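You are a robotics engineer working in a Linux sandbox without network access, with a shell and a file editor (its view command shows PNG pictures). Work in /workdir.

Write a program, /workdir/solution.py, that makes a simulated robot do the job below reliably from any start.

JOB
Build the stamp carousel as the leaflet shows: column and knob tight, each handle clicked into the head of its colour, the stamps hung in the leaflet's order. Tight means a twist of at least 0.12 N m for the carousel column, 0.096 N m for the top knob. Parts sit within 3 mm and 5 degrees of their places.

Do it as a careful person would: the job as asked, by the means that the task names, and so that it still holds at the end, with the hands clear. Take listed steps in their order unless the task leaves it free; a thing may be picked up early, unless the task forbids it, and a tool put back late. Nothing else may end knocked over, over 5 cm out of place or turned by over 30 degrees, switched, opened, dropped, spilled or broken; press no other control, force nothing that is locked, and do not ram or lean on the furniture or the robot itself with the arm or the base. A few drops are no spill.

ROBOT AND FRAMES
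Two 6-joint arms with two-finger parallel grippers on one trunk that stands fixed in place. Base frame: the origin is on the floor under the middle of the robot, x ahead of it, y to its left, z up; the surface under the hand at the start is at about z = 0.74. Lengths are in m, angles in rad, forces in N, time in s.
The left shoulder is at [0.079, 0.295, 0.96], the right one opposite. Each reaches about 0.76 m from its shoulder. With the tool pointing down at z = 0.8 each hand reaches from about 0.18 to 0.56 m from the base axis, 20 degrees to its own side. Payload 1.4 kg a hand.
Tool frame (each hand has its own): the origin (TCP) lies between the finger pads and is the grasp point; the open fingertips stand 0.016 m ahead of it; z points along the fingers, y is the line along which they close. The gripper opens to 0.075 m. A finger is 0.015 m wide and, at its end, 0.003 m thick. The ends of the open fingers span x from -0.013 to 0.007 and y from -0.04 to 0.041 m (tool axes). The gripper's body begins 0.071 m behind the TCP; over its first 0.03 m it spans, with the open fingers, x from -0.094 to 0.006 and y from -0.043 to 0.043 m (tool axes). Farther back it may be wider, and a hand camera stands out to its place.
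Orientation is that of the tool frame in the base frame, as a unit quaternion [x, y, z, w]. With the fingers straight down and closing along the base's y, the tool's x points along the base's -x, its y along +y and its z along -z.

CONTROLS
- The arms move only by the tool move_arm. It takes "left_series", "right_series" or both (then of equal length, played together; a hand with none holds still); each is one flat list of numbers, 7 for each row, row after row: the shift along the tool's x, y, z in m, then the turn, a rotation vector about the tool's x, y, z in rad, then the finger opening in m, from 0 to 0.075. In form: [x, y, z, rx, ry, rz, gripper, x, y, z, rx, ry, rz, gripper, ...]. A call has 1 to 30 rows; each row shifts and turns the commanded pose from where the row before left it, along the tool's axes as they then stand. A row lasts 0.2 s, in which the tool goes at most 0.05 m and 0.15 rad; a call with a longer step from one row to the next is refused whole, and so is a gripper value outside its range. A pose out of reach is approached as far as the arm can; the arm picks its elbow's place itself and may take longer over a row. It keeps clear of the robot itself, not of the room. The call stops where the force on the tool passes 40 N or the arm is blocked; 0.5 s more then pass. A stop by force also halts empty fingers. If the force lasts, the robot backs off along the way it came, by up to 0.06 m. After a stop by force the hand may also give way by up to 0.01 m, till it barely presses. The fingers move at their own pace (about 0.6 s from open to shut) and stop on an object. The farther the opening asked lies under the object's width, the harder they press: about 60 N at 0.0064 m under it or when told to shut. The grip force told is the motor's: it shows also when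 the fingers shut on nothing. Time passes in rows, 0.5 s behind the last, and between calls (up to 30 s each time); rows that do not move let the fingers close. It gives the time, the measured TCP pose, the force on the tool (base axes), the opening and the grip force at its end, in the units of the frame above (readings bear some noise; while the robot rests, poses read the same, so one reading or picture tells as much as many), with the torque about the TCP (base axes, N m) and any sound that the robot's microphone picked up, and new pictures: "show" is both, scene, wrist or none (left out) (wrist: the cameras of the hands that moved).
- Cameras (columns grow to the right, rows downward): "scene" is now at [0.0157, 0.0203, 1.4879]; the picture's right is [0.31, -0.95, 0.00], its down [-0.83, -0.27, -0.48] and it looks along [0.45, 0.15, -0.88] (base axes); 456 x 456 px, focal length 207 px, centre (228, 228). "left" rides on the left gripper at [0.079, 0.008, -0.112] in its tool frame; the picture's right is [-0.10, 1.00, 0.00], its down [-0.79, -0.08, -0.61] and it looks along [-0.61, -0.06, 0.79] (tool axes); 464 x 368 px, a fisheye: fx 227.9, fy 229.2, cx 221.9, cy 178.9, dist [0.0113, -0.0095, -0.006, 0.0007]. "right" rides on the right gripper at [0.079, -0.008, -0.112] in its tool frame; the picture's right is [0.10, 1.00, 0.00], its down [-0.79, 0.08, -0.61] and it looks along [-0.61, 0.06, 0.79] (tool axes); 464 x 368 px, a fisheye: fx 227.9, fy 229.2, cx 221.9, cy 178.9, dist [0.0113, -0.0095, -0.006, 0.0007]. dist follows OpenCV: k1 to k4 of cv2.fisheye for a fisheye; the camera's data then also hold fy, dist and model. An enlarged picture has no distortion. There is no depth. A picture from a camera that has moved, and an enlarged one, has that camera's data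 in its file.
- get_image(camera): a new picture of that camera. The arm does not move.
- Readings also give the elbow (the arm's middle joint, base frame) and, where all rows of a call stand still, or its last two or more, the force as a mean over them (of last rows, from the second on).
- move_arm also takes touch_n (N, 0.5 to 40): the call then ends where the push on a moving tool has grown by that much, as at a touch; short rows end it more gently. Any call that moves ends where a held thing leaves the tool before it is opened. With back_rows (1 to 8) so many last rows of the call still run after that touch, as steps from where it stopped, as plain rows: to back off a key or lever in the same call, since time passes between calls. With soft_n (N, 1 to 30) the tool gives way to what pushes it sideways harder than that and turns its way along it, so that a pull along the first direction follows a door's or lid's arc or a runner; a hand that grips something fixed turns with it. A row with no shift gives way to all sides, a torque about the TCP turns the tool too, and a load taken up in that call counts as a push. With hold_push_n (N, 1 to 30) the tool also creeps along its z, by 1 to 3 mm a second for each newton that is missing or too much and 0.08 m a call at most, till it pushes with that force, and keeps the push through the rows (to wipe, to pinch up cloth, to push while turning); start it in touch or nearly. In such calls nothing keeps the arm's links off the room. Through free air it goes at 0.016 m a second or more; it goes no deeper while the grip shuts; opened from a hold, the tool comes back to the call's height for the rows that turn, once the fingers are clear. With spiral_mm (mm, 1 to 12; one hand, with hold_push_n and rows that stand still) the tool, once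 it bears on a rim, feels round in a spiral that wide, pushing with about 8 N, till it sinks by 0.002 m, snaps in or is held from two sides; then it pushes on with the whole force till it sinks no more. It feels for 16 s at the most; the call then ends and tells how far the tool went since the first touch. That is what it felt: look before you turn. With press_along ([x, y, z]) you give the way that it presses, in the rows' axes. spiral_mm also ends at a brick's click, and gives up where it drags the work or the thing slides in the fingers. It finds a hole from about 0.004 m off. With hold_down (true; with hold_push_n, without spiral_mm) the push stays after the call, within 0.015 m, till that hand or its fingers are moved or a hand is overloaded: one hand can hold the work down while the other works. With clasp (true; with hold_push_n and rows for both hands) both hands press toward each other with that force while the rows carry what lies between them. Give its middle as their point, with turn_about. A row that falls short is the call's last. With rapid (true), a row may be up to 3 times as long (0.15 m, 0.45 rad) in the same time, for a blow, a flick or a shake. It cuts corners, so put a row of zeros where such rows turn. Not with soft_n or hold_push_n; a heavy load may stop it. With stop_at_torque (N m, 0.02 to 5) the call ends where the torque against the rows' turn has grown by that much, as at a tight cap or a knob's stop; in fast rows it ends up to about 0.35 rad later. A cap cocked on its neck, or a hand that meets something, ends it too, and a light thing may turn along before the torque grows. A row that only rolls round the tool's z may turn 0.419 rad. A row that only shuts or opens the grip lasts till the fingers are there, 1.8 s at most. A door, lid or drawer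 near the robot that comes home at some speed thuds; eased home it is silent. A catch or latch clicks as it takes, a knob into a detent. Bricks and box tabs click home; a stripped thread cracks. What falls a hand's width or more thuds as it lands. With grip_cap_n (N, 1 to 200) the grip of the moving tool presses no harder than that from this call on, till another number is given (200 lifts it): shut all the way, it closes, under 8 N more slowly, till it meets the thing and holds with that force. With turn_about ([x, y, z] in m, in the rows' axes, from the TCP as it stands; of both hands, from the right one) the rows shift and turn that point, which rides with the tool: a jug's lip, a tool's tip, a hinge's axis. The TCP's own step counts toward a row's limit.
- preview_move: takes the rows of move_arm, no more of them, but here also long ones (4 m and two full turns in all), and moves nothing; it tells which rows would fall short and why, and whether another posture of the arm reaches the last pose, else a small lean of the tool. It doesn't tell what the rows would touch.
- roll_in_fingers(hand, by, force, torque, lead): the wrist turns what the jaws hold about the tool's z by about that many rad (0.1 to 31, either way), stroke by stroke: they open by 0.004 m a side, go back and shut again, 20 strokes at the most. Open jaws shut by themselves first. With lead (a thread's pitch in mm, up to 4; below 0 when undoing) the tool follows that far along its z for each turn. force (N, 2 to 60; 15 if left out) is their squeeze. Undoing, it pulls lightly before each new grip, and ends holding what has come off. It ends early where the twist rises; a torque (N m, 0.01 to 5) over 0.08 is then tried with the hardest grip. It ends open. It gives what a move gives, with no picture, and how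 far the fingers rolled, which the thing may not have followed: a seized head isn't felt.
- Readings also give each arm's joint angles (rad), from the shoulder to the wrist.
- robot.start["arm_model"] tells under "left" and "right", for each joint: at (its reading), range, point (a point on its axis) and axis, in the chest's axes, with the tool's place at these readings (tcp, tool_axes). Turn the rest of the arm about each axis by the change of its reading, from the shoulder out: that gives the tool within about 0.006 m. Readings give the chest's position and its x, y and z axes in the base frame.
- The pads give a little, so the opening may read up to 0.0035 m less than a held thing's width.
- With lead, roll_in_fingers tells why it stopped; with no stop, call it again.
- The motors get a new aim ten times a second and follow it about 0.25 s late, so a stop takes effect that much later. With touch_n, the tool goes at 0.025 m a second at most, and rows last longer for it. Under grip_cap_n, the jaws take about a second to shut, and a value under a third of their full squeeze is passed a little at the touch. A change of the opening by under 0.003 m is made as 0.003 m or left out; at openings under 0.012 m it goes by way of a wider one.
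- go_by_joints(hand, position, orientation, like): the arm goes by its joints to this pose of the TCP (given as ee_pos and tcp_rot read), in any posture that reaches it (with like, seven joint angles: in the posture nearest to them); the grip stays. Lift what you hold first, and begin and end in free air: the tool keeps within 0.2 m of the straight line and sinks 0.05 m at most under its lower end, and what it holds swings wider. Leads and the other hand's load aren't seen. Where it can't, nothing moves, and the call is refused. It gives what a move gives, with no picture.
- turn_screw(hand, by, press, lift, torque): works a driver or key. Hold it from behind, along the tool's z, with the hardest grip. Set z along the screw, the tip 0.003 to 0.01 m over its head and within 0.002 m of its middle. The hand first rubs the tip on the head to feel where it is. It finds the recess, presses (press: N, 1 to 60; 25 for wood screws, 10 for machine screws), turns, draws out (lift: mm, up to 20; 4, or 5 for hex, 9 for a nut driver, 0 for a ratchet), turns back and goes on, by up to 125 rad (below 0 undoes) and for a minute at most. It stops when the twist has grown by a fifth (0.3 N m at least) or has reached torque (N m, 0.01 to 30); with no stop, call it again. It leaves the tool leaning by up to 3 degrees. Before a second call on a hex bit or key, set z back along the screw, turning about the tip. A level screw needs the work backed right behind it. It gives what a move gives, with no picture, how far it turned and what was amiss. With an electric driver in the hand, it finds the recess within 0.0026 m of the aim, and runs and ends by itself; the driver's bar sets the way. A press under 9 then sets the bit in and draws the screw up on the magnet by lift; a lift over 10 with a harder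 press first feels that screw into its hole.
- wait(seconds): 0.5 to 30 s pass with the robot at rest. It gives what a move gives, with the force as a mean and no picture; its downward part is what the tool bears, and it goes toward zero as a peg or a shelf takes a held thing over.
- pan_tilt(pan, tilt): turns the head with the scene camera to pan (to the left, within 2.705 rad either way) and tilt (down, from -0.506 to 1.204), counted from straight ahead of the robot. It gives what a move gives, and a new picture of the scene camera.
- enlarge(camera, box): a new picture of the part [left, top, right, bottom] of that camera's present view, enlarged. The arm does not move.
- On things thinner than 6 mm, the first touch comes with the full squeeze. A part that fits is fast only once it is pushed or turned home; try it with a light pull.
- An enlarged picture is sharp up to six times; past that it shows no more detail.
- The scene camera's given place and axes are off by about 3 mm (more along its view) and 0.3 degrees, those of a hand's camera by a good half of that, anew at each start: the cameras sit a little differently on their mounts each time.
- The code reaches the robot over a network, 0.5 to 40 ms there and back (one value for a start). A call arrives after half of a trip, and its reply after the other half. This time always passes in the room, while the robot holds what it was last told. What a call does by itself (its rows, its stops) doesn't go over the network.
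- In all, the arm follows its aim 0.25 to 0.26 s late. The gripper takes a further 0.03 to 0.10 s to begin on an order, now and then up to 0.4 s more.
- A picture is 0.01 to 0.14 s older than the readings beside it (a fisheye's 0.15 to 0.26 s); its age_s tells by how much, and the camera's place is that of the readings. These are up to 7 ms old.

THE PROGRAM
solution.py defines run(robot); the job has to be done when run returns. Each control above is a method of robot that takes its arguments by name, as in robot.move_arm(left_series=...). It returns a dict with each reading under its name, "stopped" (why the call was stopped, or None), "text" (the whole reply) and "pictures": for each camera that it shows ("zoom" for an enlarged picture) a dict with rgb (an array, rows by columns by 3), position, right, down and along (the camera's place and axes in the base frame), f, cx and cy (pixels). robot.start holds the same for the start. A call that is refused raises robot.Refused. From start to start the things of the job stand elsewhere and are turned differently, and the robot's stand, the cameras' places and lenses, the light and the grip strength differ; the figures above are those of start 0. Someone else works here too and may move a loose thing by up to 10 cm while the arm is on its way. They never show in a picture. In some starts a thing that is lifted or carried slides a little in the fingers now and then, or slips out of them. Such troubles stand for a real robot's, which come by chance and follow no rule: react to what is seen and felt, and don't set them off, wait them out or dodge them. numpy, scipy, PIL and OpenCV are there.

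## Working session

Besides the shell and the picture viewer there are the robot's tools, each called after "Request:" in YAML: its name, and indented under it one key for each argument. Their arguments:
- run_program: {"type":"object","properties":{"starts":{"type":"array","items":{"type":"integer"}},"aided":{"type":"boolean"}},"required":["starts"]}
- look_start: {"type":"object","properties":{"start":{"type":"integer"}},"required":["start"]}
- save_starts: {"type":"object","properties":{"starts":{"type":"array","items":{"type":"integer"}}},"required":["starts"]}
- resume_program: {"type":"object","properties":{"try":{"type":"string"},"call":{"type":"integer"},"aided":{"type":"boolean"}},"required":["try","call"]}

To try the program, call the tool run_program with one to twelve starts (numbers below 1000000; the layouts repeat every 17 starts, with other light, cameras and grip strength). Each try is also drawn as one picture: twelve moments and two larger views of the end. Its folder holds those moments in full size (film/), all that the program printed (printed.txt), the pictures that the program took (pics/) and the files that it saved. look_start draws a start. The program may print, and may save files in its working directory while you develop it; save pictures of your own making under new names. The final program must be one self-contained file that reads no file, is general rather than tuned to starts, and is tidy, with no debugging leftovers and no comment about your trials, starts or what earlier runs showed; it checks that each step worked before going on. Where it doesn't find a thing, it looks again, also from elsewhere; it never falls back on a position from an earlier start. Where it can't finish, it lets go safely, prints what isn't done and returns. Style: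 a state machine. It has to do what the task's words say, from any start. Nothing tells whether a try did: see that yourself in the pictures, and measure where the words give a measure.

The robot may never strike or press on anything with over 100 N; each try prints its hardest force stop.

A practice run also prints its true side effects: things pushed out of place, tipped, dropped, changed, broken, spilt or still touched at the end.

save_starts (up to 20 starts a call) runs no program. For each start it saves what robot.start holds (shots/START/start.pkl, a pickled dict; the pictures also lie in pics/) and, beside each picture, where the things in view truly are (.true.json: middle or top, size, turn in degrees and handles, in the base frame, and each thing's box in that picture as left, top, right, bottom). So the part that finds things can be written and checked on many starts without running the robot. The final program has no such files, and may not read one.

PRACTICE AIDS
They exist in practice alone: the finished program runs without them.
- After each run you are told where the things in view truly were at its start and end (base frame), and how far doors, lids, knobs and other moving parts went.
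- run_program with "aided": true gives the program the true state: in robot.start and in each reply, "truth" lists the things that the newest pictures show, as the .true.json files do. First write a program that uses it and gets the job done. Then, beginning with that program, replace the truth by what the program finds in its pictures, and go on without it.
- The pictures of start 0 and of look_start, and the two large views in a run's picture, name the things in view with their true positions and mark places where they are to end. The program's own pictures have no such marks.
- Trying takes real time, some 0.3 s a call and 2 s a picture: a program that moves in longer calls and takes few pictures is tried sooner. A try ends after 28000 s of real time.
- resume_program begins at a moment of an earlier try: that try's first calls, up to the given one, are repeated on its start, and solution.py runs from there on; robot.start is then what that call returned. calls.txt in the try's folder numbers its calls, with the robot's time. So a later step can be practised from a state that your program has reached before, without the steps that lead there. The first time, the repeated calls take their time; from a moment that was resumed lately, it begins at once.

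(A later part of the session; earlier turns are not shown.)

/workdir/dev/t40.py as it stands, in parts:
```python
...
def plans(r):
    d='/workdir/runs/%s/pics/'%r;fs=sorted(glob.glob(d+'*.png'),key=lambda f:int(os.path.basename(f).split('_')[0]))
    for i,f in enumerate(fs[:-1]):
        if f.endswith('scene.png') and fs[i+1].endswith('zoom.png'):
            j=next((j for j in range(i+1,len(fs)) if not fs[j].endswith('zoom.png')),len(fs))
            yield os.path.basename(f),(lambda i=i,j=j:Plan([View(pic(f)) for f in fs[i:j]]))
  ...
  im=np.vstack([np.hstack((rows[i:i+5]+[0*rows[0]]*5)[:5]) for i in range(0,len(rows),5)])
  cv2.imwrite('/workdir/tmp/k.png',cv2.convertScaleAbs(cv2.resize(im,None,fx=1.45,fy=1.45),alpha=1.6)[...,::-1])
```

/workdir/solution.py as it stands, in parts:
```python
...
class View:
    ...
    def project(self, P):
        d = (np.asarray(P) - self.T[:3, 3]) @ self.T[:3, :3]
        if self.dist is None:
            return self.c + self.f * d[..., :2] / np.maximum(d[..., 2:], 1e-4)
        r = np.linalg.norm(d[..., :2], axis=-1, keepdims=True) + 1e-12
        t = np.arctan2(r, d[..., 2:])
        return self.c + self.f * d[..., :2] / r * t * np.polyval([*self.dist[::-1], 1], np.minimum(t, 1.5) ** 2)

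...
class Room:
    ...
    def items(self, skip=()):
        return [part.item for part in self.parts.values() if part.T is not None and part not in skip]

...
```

Request:
run_program:
  starts: [170,171,172,173,174,175,176,177,178,179,180,181]
  aided: false

```text
start 170: the program ran to its end; ended at 2234 s after 1168 calls; force stops 0; side effects: none; picture: runs/074_start170/film.png
truly, at the start (base frame, m): carousel foot middle [0.418, 0.264, 0.757], turned -169.0 degrees; stamp wheel middle [0.442, 0.45, 0.752], turned -17.0 degrees; brass collar middle [0.395, 0.112, 0.745], turned -8.0 degrees; stamp head middle [0.341, 0.029, 0.752], turned -74.0 degrees; stamp head middle [0.315, 0.183, 0.752], turned 6.0 degrees; stamp head middle [0.288, 0.089, 0.752], turned 155.0 degrees; stamp head middle [0.644, -0.008, 0.752], turned -115.0 degrees; stamp head middle [0.336, -0.175, 0.752], turned 66.0 degrees; carousel column middle [0.5, 0.063, 0.751], turned 134.0 degrees; top knob middle [0.551, 0.052, 0.754], turned 13.0 degrees; stamp handle middle [0.468, 0.13, 0.752], turned 138.0 degrees; stamp handle middle [0.3, -0.073, 0.752], turned 83.0 degrees; stamp handle middle [0.544, 0.262, 0.752], turned -136.0 degrees; stamp handle middle [0.374, -0.074, 0.752], turned 45.0 degrees; stamp handle middle [0.542, 0.159, 0.752], turned -82.0 degrees; stamp handle middle [0.531, -0.06, 0.778], turned -90.0 degrees
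truly, at the end (base frame, m): carousel foot middle [0.363, 0.323, 0.757], turned -171.0 degrees; stamp wheel middle [0.363, 0.322, 0.869], turned -120.0 degrees; brass collar middle [0.363, 0.322, 0.887], turned 23.0 degrees; stamp head middle [0.334, 0.271, 0.819], turned -127.0 degrees; stamp head middle [0.391, 0.272, 0.819], turned 94.0 degrees; top knob middle [0.363, 0.323, 0.907], turned 166.0 degrees; stamp handle middle [0.421, 0.322, 0.853], turned 118.0 degrees; stamp handle middle [0.392, 0.373, 0.853], turned -58.0 degrees; stamp handle middle [0.334, 0.373, 0.853], turned 39.0 degrees; stamp handle middle [0.304, 0.323, 0.853], turned -138.0 degrees; stamp handle middle [0.334, 0.271, 0.853], turned -84.0 degrees; stamp handle middle [0.391, 0.272, 0.853], turned -80.0 degrees; care tray middle [0.41, 0.72, 0.755], turned -90.0 degrees
Setback: the column does not go onto the foot
Setback: the wheel is not where it was
The stamp carousel is built.

start 171: the program ran to its end; ended at 2144 s after 1147 calls; force stops 0; side effects: none; picture: runs/074_start171/film.png
truly, at the start (base frame, m): carousel foot middle [0.51, -0.04, 0.757], turned 93.0 degrees; stamp wheel middle [0.518, 0.316, 0.752], turned 177.0 degrees; brass collar middle [0.428, 0.088, 0.745], turned 137.0 degrees; stamp head middle [0.318, -0.199, 0.752], turned 176.0 degrees; stamp head middle [0.393, -0.025, 0.752], turned -3.0 degrees; stamp head middle [0.417, -0.193, 0.752], turned -134.0 degrees; stamp head middle [0.358, -0.126, 0.752], turned -45.0 degrees; stamp head middle [0.413, -0.122, 0.752], turned 12.0 degrees; stamp head middle [0.428, -0.358, 0.752], turned 51.0 degrees; carousel column middle [0.355, 0.236, 0.751], turned -179.0 degrees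; top knob middle [0.452, 0.186, 0.754], turned -18.0 degrees; stamp handle middle [0.357, -0.284, 0.752], turned -165.0 degrees; stamp handle middle [0.599, 0.133, 0.752], turned -155.0 degrees; stamp handle middle [0.515, 0.109, 0.752], turned -27.0 degrees; stamp handle middle [0.725, -0.24, 0.752], turned 107.0 degrees; stamp handle middle [0.547, -0.315, 0.752], turned -177.0 degrees
truly, at the end (base frame, m): carousel foot middle [0.378, 0.251, 0.757], turned 82.0 degrees; stamp wheel middle [0.378, 0.251, 0.869], turned 156.0 degrees; brass collar middle [0.378, 0.251, 0.887], turned -150.0 degrees; stamp head middle [0.332, 0.216, 0.819], turned 77.0 degrees; stamp head middle [0.383, 0.193, 0.819], turned -5.0 degrees; top knob middle [0.378, 0.251, 0.907], turned 48.0 degrees; stamp handle middle [0.432, 0.227, 0.853], turned 167.0 degrees; stamp handle middle [0.426, 0.285, 0.853], turned -7.0 degrees; stamp handle middle [0.372, 0.308, 0.853], turned 132.0 degrees; stamp handle middle [0.325, 0.274, 0.853], turned 111.0 degrees; stamp handle middle [0.332, 0.216, 0.853], turned 170.0 degrees; stamp handle middle [0.383, 0.193, 0.853], turned 143.0 degrees; care tray middle [0.46, 0.57, 0.755], turned -90.0 degrees; handle block middle [0.55, -0.209, 0.748], turned -90.0 degrees
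The stamp carousel is built.

start 172: the program ran to its end; ended at 2181 s after 1180 calls; force stops 0; side effects: none; picture: runs/074_start172/film.png
truly, at the start (base frame, m): carousel foot middle [0.458, 0.078, 0.757], turned -3.0 degrees; stamp wheel middle [0.541, 0.35, 0.752], turned 18.0 degrees; brass collar middle [0.531, 0.2, 0.745], turned -131.0 degrees; stamp head middle [0.332, 0.068, 0.752], turned -180.0 degrees; stamp head middle [0.369, -0.306, 0.752], turned 154.0 degrees; stamp head middle [0.425, -0.206, 0.752], turned 147.0 degrees; stamp head middle [0.441, -0.298, 0.752], turned 47.0 degrees; stamp head middle [0.402, -0.15, 0.752], turned 63.0 degrees; stamp head middle [0.525, -0.02, 0.752], turned -129.0 degrees; carousel column middle [0.629, 0.118, 0.751], turned -155.0 degrees; top knob middle [0.578, 0.147, 0.754], turned -72.0 degrees; stamp handle middle [0.535, -0.306, 0.752], turned -5.0 degrees; stamp handle middle [0.438, -0.091, 0.752], turned -45.0 degrees; stamp handle middle [0.616, -0.018, 0.752], turned 52.0 degrees; stamp handle middle [0.334, 0.232, 0.752], turned 64.0 degrees; stamp handle middle [0.693, -0.263, 0.752], turned 140.0 degrees
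truly, at the end (base frame, m): carousel foot middle [0.383, 0.322, 0.757], turned -7.0 degrees; stamp wheel middle [0.384, 0.322, 0.869], turned 21.0 degrees; brass collar middle [0.384, 0.321, 0.887], turned -120.0 degrees; stamp head middle [0.33, 0.302, 0.819], turned 167.0 degrees; stamp head middle [0.374, 0.266, 0.819], turned 46.0 degrees; stamp head middle [0.427, 0.285, 0.819], turned -98.0 degrees; top knob middle [0.383, 0.322, 0.907], turned -64.0 degrees; stamp handle middle [0.438, 0.341, 0.853], turned -41.0 degrees; stamp handle middle [0.393, 0.378, 0.853], turned -69.0 degrees; stamp handle middle [0.339, 0.358, 0.853], turned -74.0 degrees; stamp handle middle [0.33, 0.302, 0.853], turned -118.0 degrees; stamp handle middle [0.374, 0.266, 0.853], turned 107.0 degrees; stamp handle middle [0.427, 0.285, 0.853], turned -110.0 degrees; care tray middle [0.46, 0.62, 0.755], turned -90.0 degrees
The stamp carousel is built.

start 173: the program ran to its end; ended at 2112 s after 1155 calls; force stops 0; side effects: none; picture: runs/074_start173/film.png
truly, at the start (base frame, m): carousel foot middle [0.56, 0.157, 0.757], turned 130.0 degrees; stamp wheel middle [0.5, 0.452, 0.752], turned -113.0 degrees; brass collar middle [0.524, 0.293, 0.745], turned 112.0 degrees; stamp head middle [0.353, 0.045, 0.752], turned 151.0 degrees; stamp head middle [0.453, -0.115, 0.752], turned 91.0 degrees; stamp head middle [0.414, -0.044, 0.752], turned 169.0 degrees; stamp head middle [0.693, -0.081, 0.752], turned 49.0 degrees; stamp head middle [0.335, -0.048, 0.752], turned 5.0 degrees; stamp head middle [0.339, -0.209, 0.752], turned 106.0 degrees; carousel column middle [0.355, 0.197, 0.751], turned -180.0 degrees; top knob middle [0.408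, 0.108, 0.754], turned 54.0 degrees; stamp handle middle [0.51, -0.184, 0.752], turned -123.0 degrees; stamp handle middle [0.438, -0.221, 0.752], turned -118.0 degrees; stamp handle middle [0.413, 0.05, 0.752], turned -73.0 degrees; stamp handle middle [0.705, -0.152, 0.752], turned 134.0 degrees; stamp handle middle [0.385, -0.125, 0.752], turned -97.0 degrees
truly, at the end (base frame, m): carousel foot middle [0.454, 0.3, 0.757], turned 114.0 degrees; stamp wheel middle [0.454, 0.299, 0.869], turned -131.0 degrees; brass collar middle [0.454, 0.299, 0.887], turned 22.0 degrees; stamp head middle [0.511, 0.289, 0.819], turned -171.0 degrees; stamp head middle [0.397, 0.31, 0.819], turned 80.0 degrees; stamp head middle [0.415, 0.255, 0.819], turned 83.0 degrees; stamp head middle [0.472, 0.244, 0.819], turned -160.0 degrees; carousel column middle [0.454, 0.3, 0.833], turned -141.0 degrees; top knob middle [0.454, 0.3, 0.907], turned 163.0 degrees; stamp handle middle [0.511, 0.289, 0.853], turned -21.0 degrees; stamp handle middle [0.491, 0.343, 0.853], turned -57.0 degrees; stamp handle middle [0.434, 0.355, 0.853], turned 152.0 degrees; stamp handle middle [0.397, 0.31, 0.853], turned -121.0 degrees; stamp handle middle [0.415, 0.255, 0.853], turned -19.0 degrees; stamp handle middle [0.472, 0.244, 0.853], turned -139.0 degrees; care tray middle [0.46, 0.72, 0.755], turned -90.0 degrees
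The stamp carousel is built.

start 174: the program ran to its end; ended at 1968 s after 1016 calls; force stops 0; side effects: none; picture: runs/074_start174/film.png
truly, at the start (base frame, m): carousel foot middle [0.387, 0.126, 0.757], turned -2.0 degrees; stamp wheel middle [0.299, 0.315, 0.752], turned 163.0 degrees; brass collar middle [0.258, 0.153, 0.745], turned 158.0 degrees; stamp head middle [0.671, -0.225, 0.752], turned 176.0 degrees; stamp head middle [0.35, -0.127, 0.752], turned 40.0 degrees; stamp head middle [0.426, -0.242, 0.752], turned 107.0 degrees; stamp head middle [0.478, 0.027, 0.752], turned -60.0 degrees; stamp head middle [0.212, 0.028, 0.752], turned -135.0 degrees; stamp head middle [0.274, -0.081, 0.752], turned 103.0 degrees; carousel column middle [0.453, 0.272, 0.751], turned -21.0 degrees; top knob middle [0.244, 0.1, 0.754], turned -51.0 degrees; stamp handle middle [0.275, 0.003, 0.752], turned -171.0 degrees; stamp handle middle [0.268, -0.212, 0.752], turned -129.0 degrees; stamp handle middle [0.332, 0.025, 0.752], turned 174.0 degrees; stamp handle middle [0.397, 0.025, 0.752], turned 149.0 degrees; stamp handle middle [0.493, -0.248, 0.752], turned -80.0 degrees
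truly, at the end (base frame, m): carousel foot middle [0.39, 0.192, 0.757], turned -4.0 degrees; stamp wheel middle [0.389, 0.191, 0.869], turned 101.0 degrees; brass collar middle [0.39, 0.191, 0.887], turned -150.0 degrees; stamp head middle [0.334, 0.21, 0.819], turned -33.0 degrees; stamp head middle [0.345, 0.153, 0.819], turned 166.0 degrees; stamp head middle [0.4, 0.135, 0.819], turned 132.0 degrees; top knob middle [0.39, 0.192, 0.907], turned 99.0 degrees; stamp handle middle [0.444, 0.172, 0.853], turned 135.0 degrees; stamp handle middle [0.435, 0.23, 0.853], turned -29.0 degrees; stamp handle middle [0.377, 0.249, 0.853], turned -135.0 degrees; stamp handle middle [0.334, 0.21, 0.853], turned -84.0 degrees; stamp handle middle [0.345, 0.153, 0.853], turned -109.0 degrees; stamp handle middle [0.4, 0.135, 0.853], turned 91.0 degrees; care tray middle [0.36, 0.67, 0.755], turned -90.0 degrees; handle block middle [0.45, -0.11, 0.748], turned -90.0 degrees
The stamp carousel is built.

start 175: the program ran to its end; ended at 2151 s after 1130 calls; force stops 0; side effects: none; picture: runs/074_start175/film.png
truly, at the start (base frame, m): carousel foot middle [0.43, 0.06, 0.757], turned -90.0 degrees; stamp wheel middle [0.499, 0.358, 0.752], turned 92.0 degrees; brass collar middle [0.489, -0.031, 0.745], turned 43.0 degrees; stamp head middle [0.275, -0.259, 0.752], turned 141.0 degrees; stamp head middle [0.398, -0.137, 0.752], turned 76.0 degrees; stamp head middle [0.341, 0.028, 0.752], turned -116.0 degrees; stamp head middle [0.394, -0.283, 0.752], turned 13.0 degrees; stamp head middle [0.399, -0.048, 0.752], turned 156.0 degrees; stamp head middle [0.34, -0.17, 0.752], turned -71.0 degrees; carousel column middle [0.34, 0.243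, 0.751], turned -170.0 degrees; top knob middle [0.535, 0.038, 0.754], turned 142.0 degrees; stamp handle middle [0.273, 0.115, 0.752], turned 165.0 degrees; stamp handle middle [0.55, 0.181, 0.752], turned -38.0 degrees; stamp handle middle [0.471, 0.206, 0.752], turned -86.0 degrees; stamp handle middle [0.55, -0.039, 0.752], turned 176.0 degrees; stamp handle middle [0.702, -0.242, 0.752], turned 119.0 degrees
truly, at the end (base frame, m): carousel foot middle [0.353, 0.305, 0.757], turned -102.0 degrees; stamp wheel middle [0.353, 0.305, 0.869], turned 157.0 degrees; brass collar middle [0.353, 0.305, 0.887], turned 81.0 degrees; stamp head middle [0.359, 0.248, 0.819], turned -65.0 degrees; top knob middle [0.353, 0.305, 0.907], turned 167.0 degrees; stamp handle middle [0.406, 0.282, 0.853], turned -124.0 degrees; stamp handle middle [0.4, 0.34, 0.853], turned -134.0 degrees; stamp handle middle [0.345, 0.364, 0.853], turned -167.0 degrees; stamp handle middle [0.3, 0.327, 0.853], turned -109.0 degrees; stamp handle middle [0.306, 0.272, 0.853], turned 180.0 degrees; stamp handle middle [0.359, 0.248, 0.853], turned 151.0 degrees; care tray middle [0.41, 0.62, 0.755], turned -90.0 degrees
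The stamp carousel is built.

start 176: the program ran to its end; ended at 1950 s after 1065 calls; force stops 0; side effects: none; picture: runs/074_start176/film.png
truly, at the start (base frame, m): carousel foot middle [0.527, 0.201, 0.757], turned -79.0 degrees; stamp wheel middle [0.398, 0.403, 0.752], turned -144.0 degrees; brass collar middle [0.469, 0.018, 0.745], turned 163.0 degrees; stamp head middle [0.318, -0.091, 0.752], turned 168.0 degrees; stamp head middle [0.369, -0.183, 0.752], turned -163.0 degrees; stamp head middle [0.412, 0.251, 0.752], turned 98.0 degrees; stamp head middle [0.614, -0.188, 0.752], turned 108.0 degrees; stamp head middle [0.375, -0.068, 0.752], turned 123.0 degrees; stamp head middle [0.445, 0.076, 0.752], turned 151.0 degrees; carousel column middle [0.323, 0.113, 0.751], turned -176.0 degrees; top knob middle [0.549, 0.367, 0.754], turned 134.0 degrees; stamp handle middle [0.444, -0.157, 0.752], turned -13.0 degrees; stamp handle middle [0.524, -0.187, 0.752], turned 47.0 degrees; stamp handle middle [0.592, 0.025, 0.778], turned -90.0 degrees; stamp handle middle [0.319, -0.005, 0.752], turned 124.0 degrees; stamp handle middle [0.708, -0.103, 0.752], turned -102.0 degrees
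truly, at the end (base frame, m): carousel foot middle [0.399, 0.246, 0.757], turned -83.0 degrees; stamp wheel middle [0.399, 0.246, 0.869], turned -163.0 degrees; brass collar middle [0.399, 0.246, 0.887], turned -168.0 degrees; stamp head middle [0.344, 0.229, 0.819], turned 166.0 degrees; stamp head middle [0.442, 0.207, 0.819], turned 173.0 degrees; top knob middle [0.399, 0.246, 0.907], turned 131.0 degrees; stamp handle middle [0.455, 0.264, 0.853], turned -29.0 degrees; stamp handle middle [0.411, 0.303, 0.853], turned -92.0 degrees; stamp handle middle [0.357, 0.285, 0.853], turned -64.0 degrees; stamp handle middle [0.344, 0.229, 0.853], turned -153.0 degrees; stamp handle middle [0.386, 0.189, 0.853], turned -93.0 degrees; stamp handle middle [0.442, 0.207, 0.853], turned -175.0 degrees; care tray middle [0.46, 0.72, 0.755], turned -90.0 degrees
Setback: the foot is not where it was
The stamp carousel is built.

start 177: the program ran to its end; ended at 2051 s after 1091 calls; force stops 0; side effects: none; picture: runs/074_start177/film.png
truly, at the start (base frame, m): carousel foot middle [0.478, 0.188, 0.757], turned -87.0 degrees; stamp wheel middle [0.453, 0.444, 0.752], turned -84.0 degrees; brass collar middle [0.515, 0.08, 0.745], turned 138.0 degrees; stamp head middle [0.381, 0.165, 0.752], turned 2.0 degrees; stamp head middle [0.405, -0.105, 0.752], turned -45.0 degrees; stamp head middle [0.607, 0.151, 0.752], turned 61.0 degrees; stamp head middle [0.435, -0.18, 0.752], turned -169.0 degrees; stamp head middle [0.389, 0.068, 0.752], turned 139.0 degrees; carousel column middle [0.343, 0.352, 0.751], turned -20.0 degrees; top knob middle [0.327, 0.401, 0.754], turned -102.0 degrees; stamp handle middle [0.433, -0.026, 0.752],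 turned -56.0 degrees; stamp handle middle [0.344, -0.042, 0.752], turned -151.0 degrees; stamp handle middle [0.583, 0.067, 0.752], turned 170.0 degrees; stamp handle middle [0.545, 0.297, 0.752], turned 132.0 degrees; stamp handle middle [0.37, -0.174, 0.752], turned 46.0 degrees; stamp handle middle [0.681, -0.109, 0.752], turned 17.0 degrees
truly, at the end (base frame, m): carousel foot middle [0.42, 0.26, 0.757], turned -91.0 degrees; stamp wheel middle [0.419, 0.26, 0.869], turned -119.0 degrees; brass collar middle [0.42, 0.259, 0.887], turned 159.0 degrees; stamp head middle [0.361, 0.258, 0.819], turned -76.0 degrees; stamp head middle [0.391, 0.207, 0.819], turned 63.0 degrees; stamp head middle [0.449, 0.211, 0.819], turned 149.0 degrees; top knob middle [0.42, 0.26, 0.907], turned 149.0 degrees; stamp handle middle [0.479, 0.261, 0.853], turned -97.0 degrees; stamp handle middle [0.446, 0.311, 0.853], turned -112.0 degrees; stamp handle middle [0.39, 0.309, 0.853], turned 144.0 degrees; stamp handle middle [0.361, 0.258, 0.853], turned -151.0 degrees; stamp handle middle [0.391, 0.207, 0.853], turned -136.0 degrees; stamp handle middle [0.449, 0.211, 0.853], turned -56.0 degrees; care tray middle [0.46, 0.72, 0.755], turned -90.0 degrees
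The stamp carousel is built.

start 178: the program ran to its end; ended at 2168 s after 1140 calls; force stops 0; side effects: none; picture: runs/074_start178/film.png
truly, at the start (base frame, m): carousel foot middle [0.496, 0.145, 0.757], turned 86.0 degrees; stamp wheel middle [0.439, 0.347, 0.752], turned 61.0 degrees; brass collar middle [0.313, 0.012, 0.745], turned -18.0 degrees; stamp head middle [0.463, 0.017, 0.752], turned -175.0 degrees; stamp head middle [0.312, 0.2, 0.752], turned 164.0 degrees; stamp head middle [0.333, -0.178, 0.752], turned -82.0 degrees; stamp head middle [0.71, -0.163, 0.752], turned -47.0 degrees; stamp head middle [0.651, -0.225, 0.752], turned 119.0 degrees; stamp head middle [0.285, -0.047, 0.752], turned 137.0 degrees; carousel column middle [0.519, 0.023, 0.751], turned -46.0 degrees; top knob middle [0.377, 0.19, 0.754], turned 101.0 degrees; stamp handle middle [0.374, 0.081, 0.752], turned -115.0 degrees; stamp handle middle [0.399, -0.111, 0.752], turned -105.0 degrees; stamp handle middle [0.397, -0.236, 0.752], turned -153.0 degrees; stamp handle middle [0.263, 0.125, 0.752], turned 50.0 degrees; stamp handle middle [0.401, -0.008, 0.752], turned 58.0 degrees
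truly, at the end (base frame, m): carousel foot middle [0.409, 0.195, 0.757], turned 83.0 degrees; stamp wheel middle [0.409, 0.195, 0.869], turned 33.0 degrees; brass collar middle [0.409, 0.195, 0.887], turned 15.0 degrees; stamp head middle [0.36, 0.162, 0.819], turned 162.0 degrees; stamp head middle [0.413, 0.136, 0.819], turned 136.0 degrees; top knob middle [0.409, 0.195, 0.907], turned -167.0 degrees; stamp handle middle [0.462, 0.168, 0.853], turned -174.0 degrees; stamp handle middle [0.459, 0.227, 0.853], turned -64.0 degrees; stamp handle middle [0.406, 0.253, 0.853], turned 57.0 degrees; stamp handle middle [0.358, 0.221, 0.853], turned 169.0 degrees; stamp handle middle [0.36, 0.162, 0.853], turned -170.0 degrees; stamp handle middle [0.413, 0.136, 0.853], turned -64.0 degrees; care tray middle [0.41, 0.67, 0.755], turned -90.0 degrees
The stamp carousel is built.

start 179: the program ran to its end; ended at 2139 s after 1188 calls; force stops 0; side effects: none; picture: runs/074_start179/film.png
truly, at the start (base frame, m): carousel foot middle [0.48, 0.16, 0.757], turned -90.0 degrees; stamp wheel middle [0.43, 0.455, 0.752], turned -109.0 degrees; brass collar middle [0.623, 0.199, 0.745], turned -78.0 degrees; stamp head middle [0.429, -0.11, 0.752], turned -50.0 degrees; stamp head middle [0.654, -0.18, 0.752], turned -69.0 degrees; stamp head middle [0.351, 0.101, 0.752], turned 79.0 degrees; stamp head middle [0.575, 0.064, 0.752], turned 114.0 degrees; stamp head middle [0.423, -0.005, 0.752], turned 177.0 degrees; stamp head middle [0.588, -0.194, 0.752], turned 22.0 degrees; carousel column middle [0.464, 0.046, 0.751], turned -99.0 degrees; top knob middle [0.514, 0.281, 0.754], turned 45.0 degrees; stamp handle middle [0.392,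 0.271, 0.752], turned 133.0 degrees; stamp handle middle [0.338, -0.078, 0.752], turned -108.0 degrees; stamp handle middle [0.6, 0.136, 0.752], turned -148.0 degrees; stamp handle middle [0.352, 0.012, 0.752], turned -106.0 degrees; stamp handle middle [0.703, -0.092, 0.752], turned -11.0 degrees
truly, at the end (base frame, m): carousel foot middle [0.412, 0.265, 0.757], turned -101.0 degrees; stamp wheel middle [0.412, 0.264, 0.869], turned -132.0 degrees; brass collar middle [0.412, 0.264, 0.887], turned -108.0 degrees; stamp head middle [0.354, 0.276, 0.819], turned 163.0 degrees; stamp head middle [0.373, 0.221, 0.819], turned -126.0 degrees; top knob middle [0.412, 0.265, 0.907], turned -45.0 degrees; stamp handle middle [0.47, 0.253, 0.853], turned -163.0 degrees; stamp handle middle [0.451, 0.308, 0.853], turned -55.0 degrees; stamp handle middle [0.395, 0.32, 0.853], turned 22.0 degrees; stamp handle middle [0.354, 0.276, 0.853], turned -83.0 degrees; stamp handle middle [0.373, 0.221, 0.853], turned -131.0 degrees; stamp handle middle [0.43, 0.21, 0.853], turned -84.0 degrees; care tray middle [0.46, 0.72, 0.755], turned -90.0 degrees
Setback: the hand is held off the blue handle
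The stamp carousel is built.

start 180: the program ran to its end; ended at 2016 s after 1085 calls; force stops 0; side effects: none; picture: runs/074_start180/film.png
truly, at the start (base frame, m): carousel foot middle [0.461, 0.191, 0.757], turned 31.0 degrees; stamp wheel middle [0.455, 0.457, 0.752], turned -107.0 degrees; brass collar middle [0.283, 0.335, 0.745], turned -109.0 degrees; stamp head middle [0.336, -0.186, 0.752], turned -170.0 degrees; stamp head middle [0.409, -0.164, 0.752], turned -114.0 degrees; stamp head middle [0.515, 0.081, 0.752], turned -104.0 degrees; stamp head middle [0.381, -0.106, 0.752], turned 29.0 degrees; stamp head middle [0.412, -0.002, 0.752], turned 80.0 degrees; stamp head middle [0.408, 0.055, 0.752], turned 89.0 degrees; carousel column middle [0.467, 0.313, 0.751], turned -41.0 degrees; top knob middle [0.333, 0.299, 0.754], turned -168.0 degrees; stamp handle middle [0.256, 0.162, 0.748], turned -142.0 degrees; stamp handle middle [0.636, -0.215, 0.752], turned -164.0 degrees; stamp handle middle [0.695, -0.094, 0.752], turned -89.0 degrees; stamp handle middle [0.335, 0.16, 0.752], turned 126.0 degrees; stamp handle middle [0.339, -0.009, 0.752], turned -103.0 degrees
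truly, at the end (base frame, m): carousel foot middle [0.436, 0.284, 0.757], turned 29.0 degrees; stamp wheel middle [0.436, 0.284, 0.869], turned -135.0 degrees; brass collar middle [0.436, 0.284, 0.887], turned -75.0 degrees; stamp head middle [0.38, 0.299, 0.819], turned 89.0 degrees; stamp head middle [0.396, 0.242, 0.819], turned 146.0 degrees; stamp head middle [0.451, 0.227, 0.819], turned 108.0 degrees; top knob middle [0.436, 0.284, 0.907], turned -84.0 degrees; stamp handle middle [0.492, 0.269, 0.853], turned 164.0 degrees; stamp handle middle [0.478, 0.325, 0.853], turned -145.0 degrees; stamp handle middle [0.421, 0.342, 0.853], turned -46.0 degrees; stamp handle middle [0.38, 0.299, 0.853], turned 154.0 degrees; stamp handle middle [0.396, 0.242, 0.853], turned -124.0 degrees; stamp handle middle [0.451, 0.227, 0.853], turned -149.0 degrees; care tray middle [0.41, 0.72, 0.755], turned -90.0 degrees
The stamp carousel is built.

start 181: the program ran to its end; ended at 1838 s after 989 calls; force stops 0; side effects: none; picture: runs/074_start181/film.png
truly, at the start (base frame, m): carousel foot middle [0.378, 0.133, 0.757], turned -89.0 degrees; stamp wheel middle [0.361, 0.317, 0.752], turned -3.0 degrees; brass collar middle [0.221, 0.2, 0.745], turned 26.0 degrees; stamp head middle [0.351, -0.122, 0.752], turned -68.0 degrees; stamp head middle [0.387, -0.234, 0.752], turned -105.0 degrees; stamp head middle [0.497, 0.101, 0.752], turned 81.0 degrees; stamp head middle [0.266, 0.064, 0.752], turned 142.0 degrees; stamp head middle [0.256, -0.127, 0.752], turned -107.0 degrees; stamp head middle [0.276, 0.131, 0.752], turned 42.0 degrees; carousel column middle [0.504, 0.175, 0.751], turned 57.0 degrees; top knob middle [0.242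, 0.253, 0.754], turned -81.0 degrees; stamp handle middle [0.491, 0.033, 0.752], turned 41.0 degrees; stamp handle middle [0.623, -0.186, 0.752], turned -24.0 degrees; stamp handle middle [0.504, -0.24, 0.752], turned 6.0 degrees; stamp handle middle [0.388, 0.017, 0.752], turned -157.0 degrees; stamp handle middle [0.322, -0.208, 0.752], turned -139.0 degrees
truly, at the end (base frame, m): carousel foot middle [0.4, 0.171, 0.757], turned -90.0 degrees; stamp wheel middle [0.4, 0.171, 0.869], turned -32.0 degrees; brass collar middle [0.4, 0.171, 0.887], turned -26.0 degrees; stamp head middle [0.349, 0.144, 0.819], turned -32.0 degrees; stamp head middle [0.397, 0.112, 0.819], turned 38.0 degrees; top knob middle [0.4, 0.171, 0.907], turned -115.0 degrees; stamp handle middle [0.449, 0.141, 0.853], turned -76.0 degrees; stamp handle middle [0.452, 0.198, 0.853], turned 126.0 degrees; stamp handle middle [0.403, 0.23, 0.853], turned -36.0 degrees; stamp handle middle [0.352, 0.202, 0.853], turned -88.0 degrees; stamp handle middle [0.349, 0.144, 0.853], turned -47.0 degrees; stamp handle middle [0.397, 0.112, 0.853], turned -61.0 degrees; care tray middle [0.36, 0.67, 0.755], turned -90.0 degrees
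The stamp carousel is built.
```

```bash
cd /workdir/dev; cmp ../solution.py ../tmp/solution_v4.py && cmp ../solution.py ../runs/074_start181/solution.py && echo "solution.py is the file that ran"; ls ../runs/074_start170/film | tr '\n' ' '
cat > t52.py <<'E'
from t40 import *
at={170:(.363,.323),171:(.378,.251),172:(.383,.322),173:(.454,.3),174:(.39,.192),175:(.353,.305),176:(.399,.246),177:(.42,.26),178:(.409,.195),179:(.412,.265),180:(.436,.284),181:(.4,.171)}
tiles=[]
for s,xy in at.items():
    p=list(plans('074_start%d'%s))[-1][1]()
    u,v=p.project(np.r_[xy,.84]).astype(int)
    im=cv2.resize(p.rgb[v-125:v+125,u-125:u+125],None,fx=1.85,fy=1.85,interpolation=cv2.INTER_CUBIC)
    im=np.clip(im*135/np.median(im),0,255).astype(np.uint8).copy()
    cv2.putText(im,str(s),(4,24),0,.8,(0,255,0),2);tiles.append(im)
cv2.imwrite('/workdir/tmp/k.png',np.vstack([np.hstack(tiles[i:i+4]) for i in (0,4,8)])[...,::-1])
E
python3 t52.py; grep -nE "open\(|pickle|np\.load|imread|imwrite|truth" ../solution.py; grep -n "print(" ../solution.py
```

```text
solution.py is the file that ran
00_0s.png 01_100s.png 02_192s.png 03_362s.png 04_681s.png 05_883s.png 06_1159s.png 07_1480s.png 08_1780s.png 09_1959s.png 10_2120s.png 11_2234s.png 2028:        print('Not done: ' + ', '.join(self.undone()) if self.undone() else 'The stamp carousel is built.')
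2034:            print('Setback:', trouble)
```

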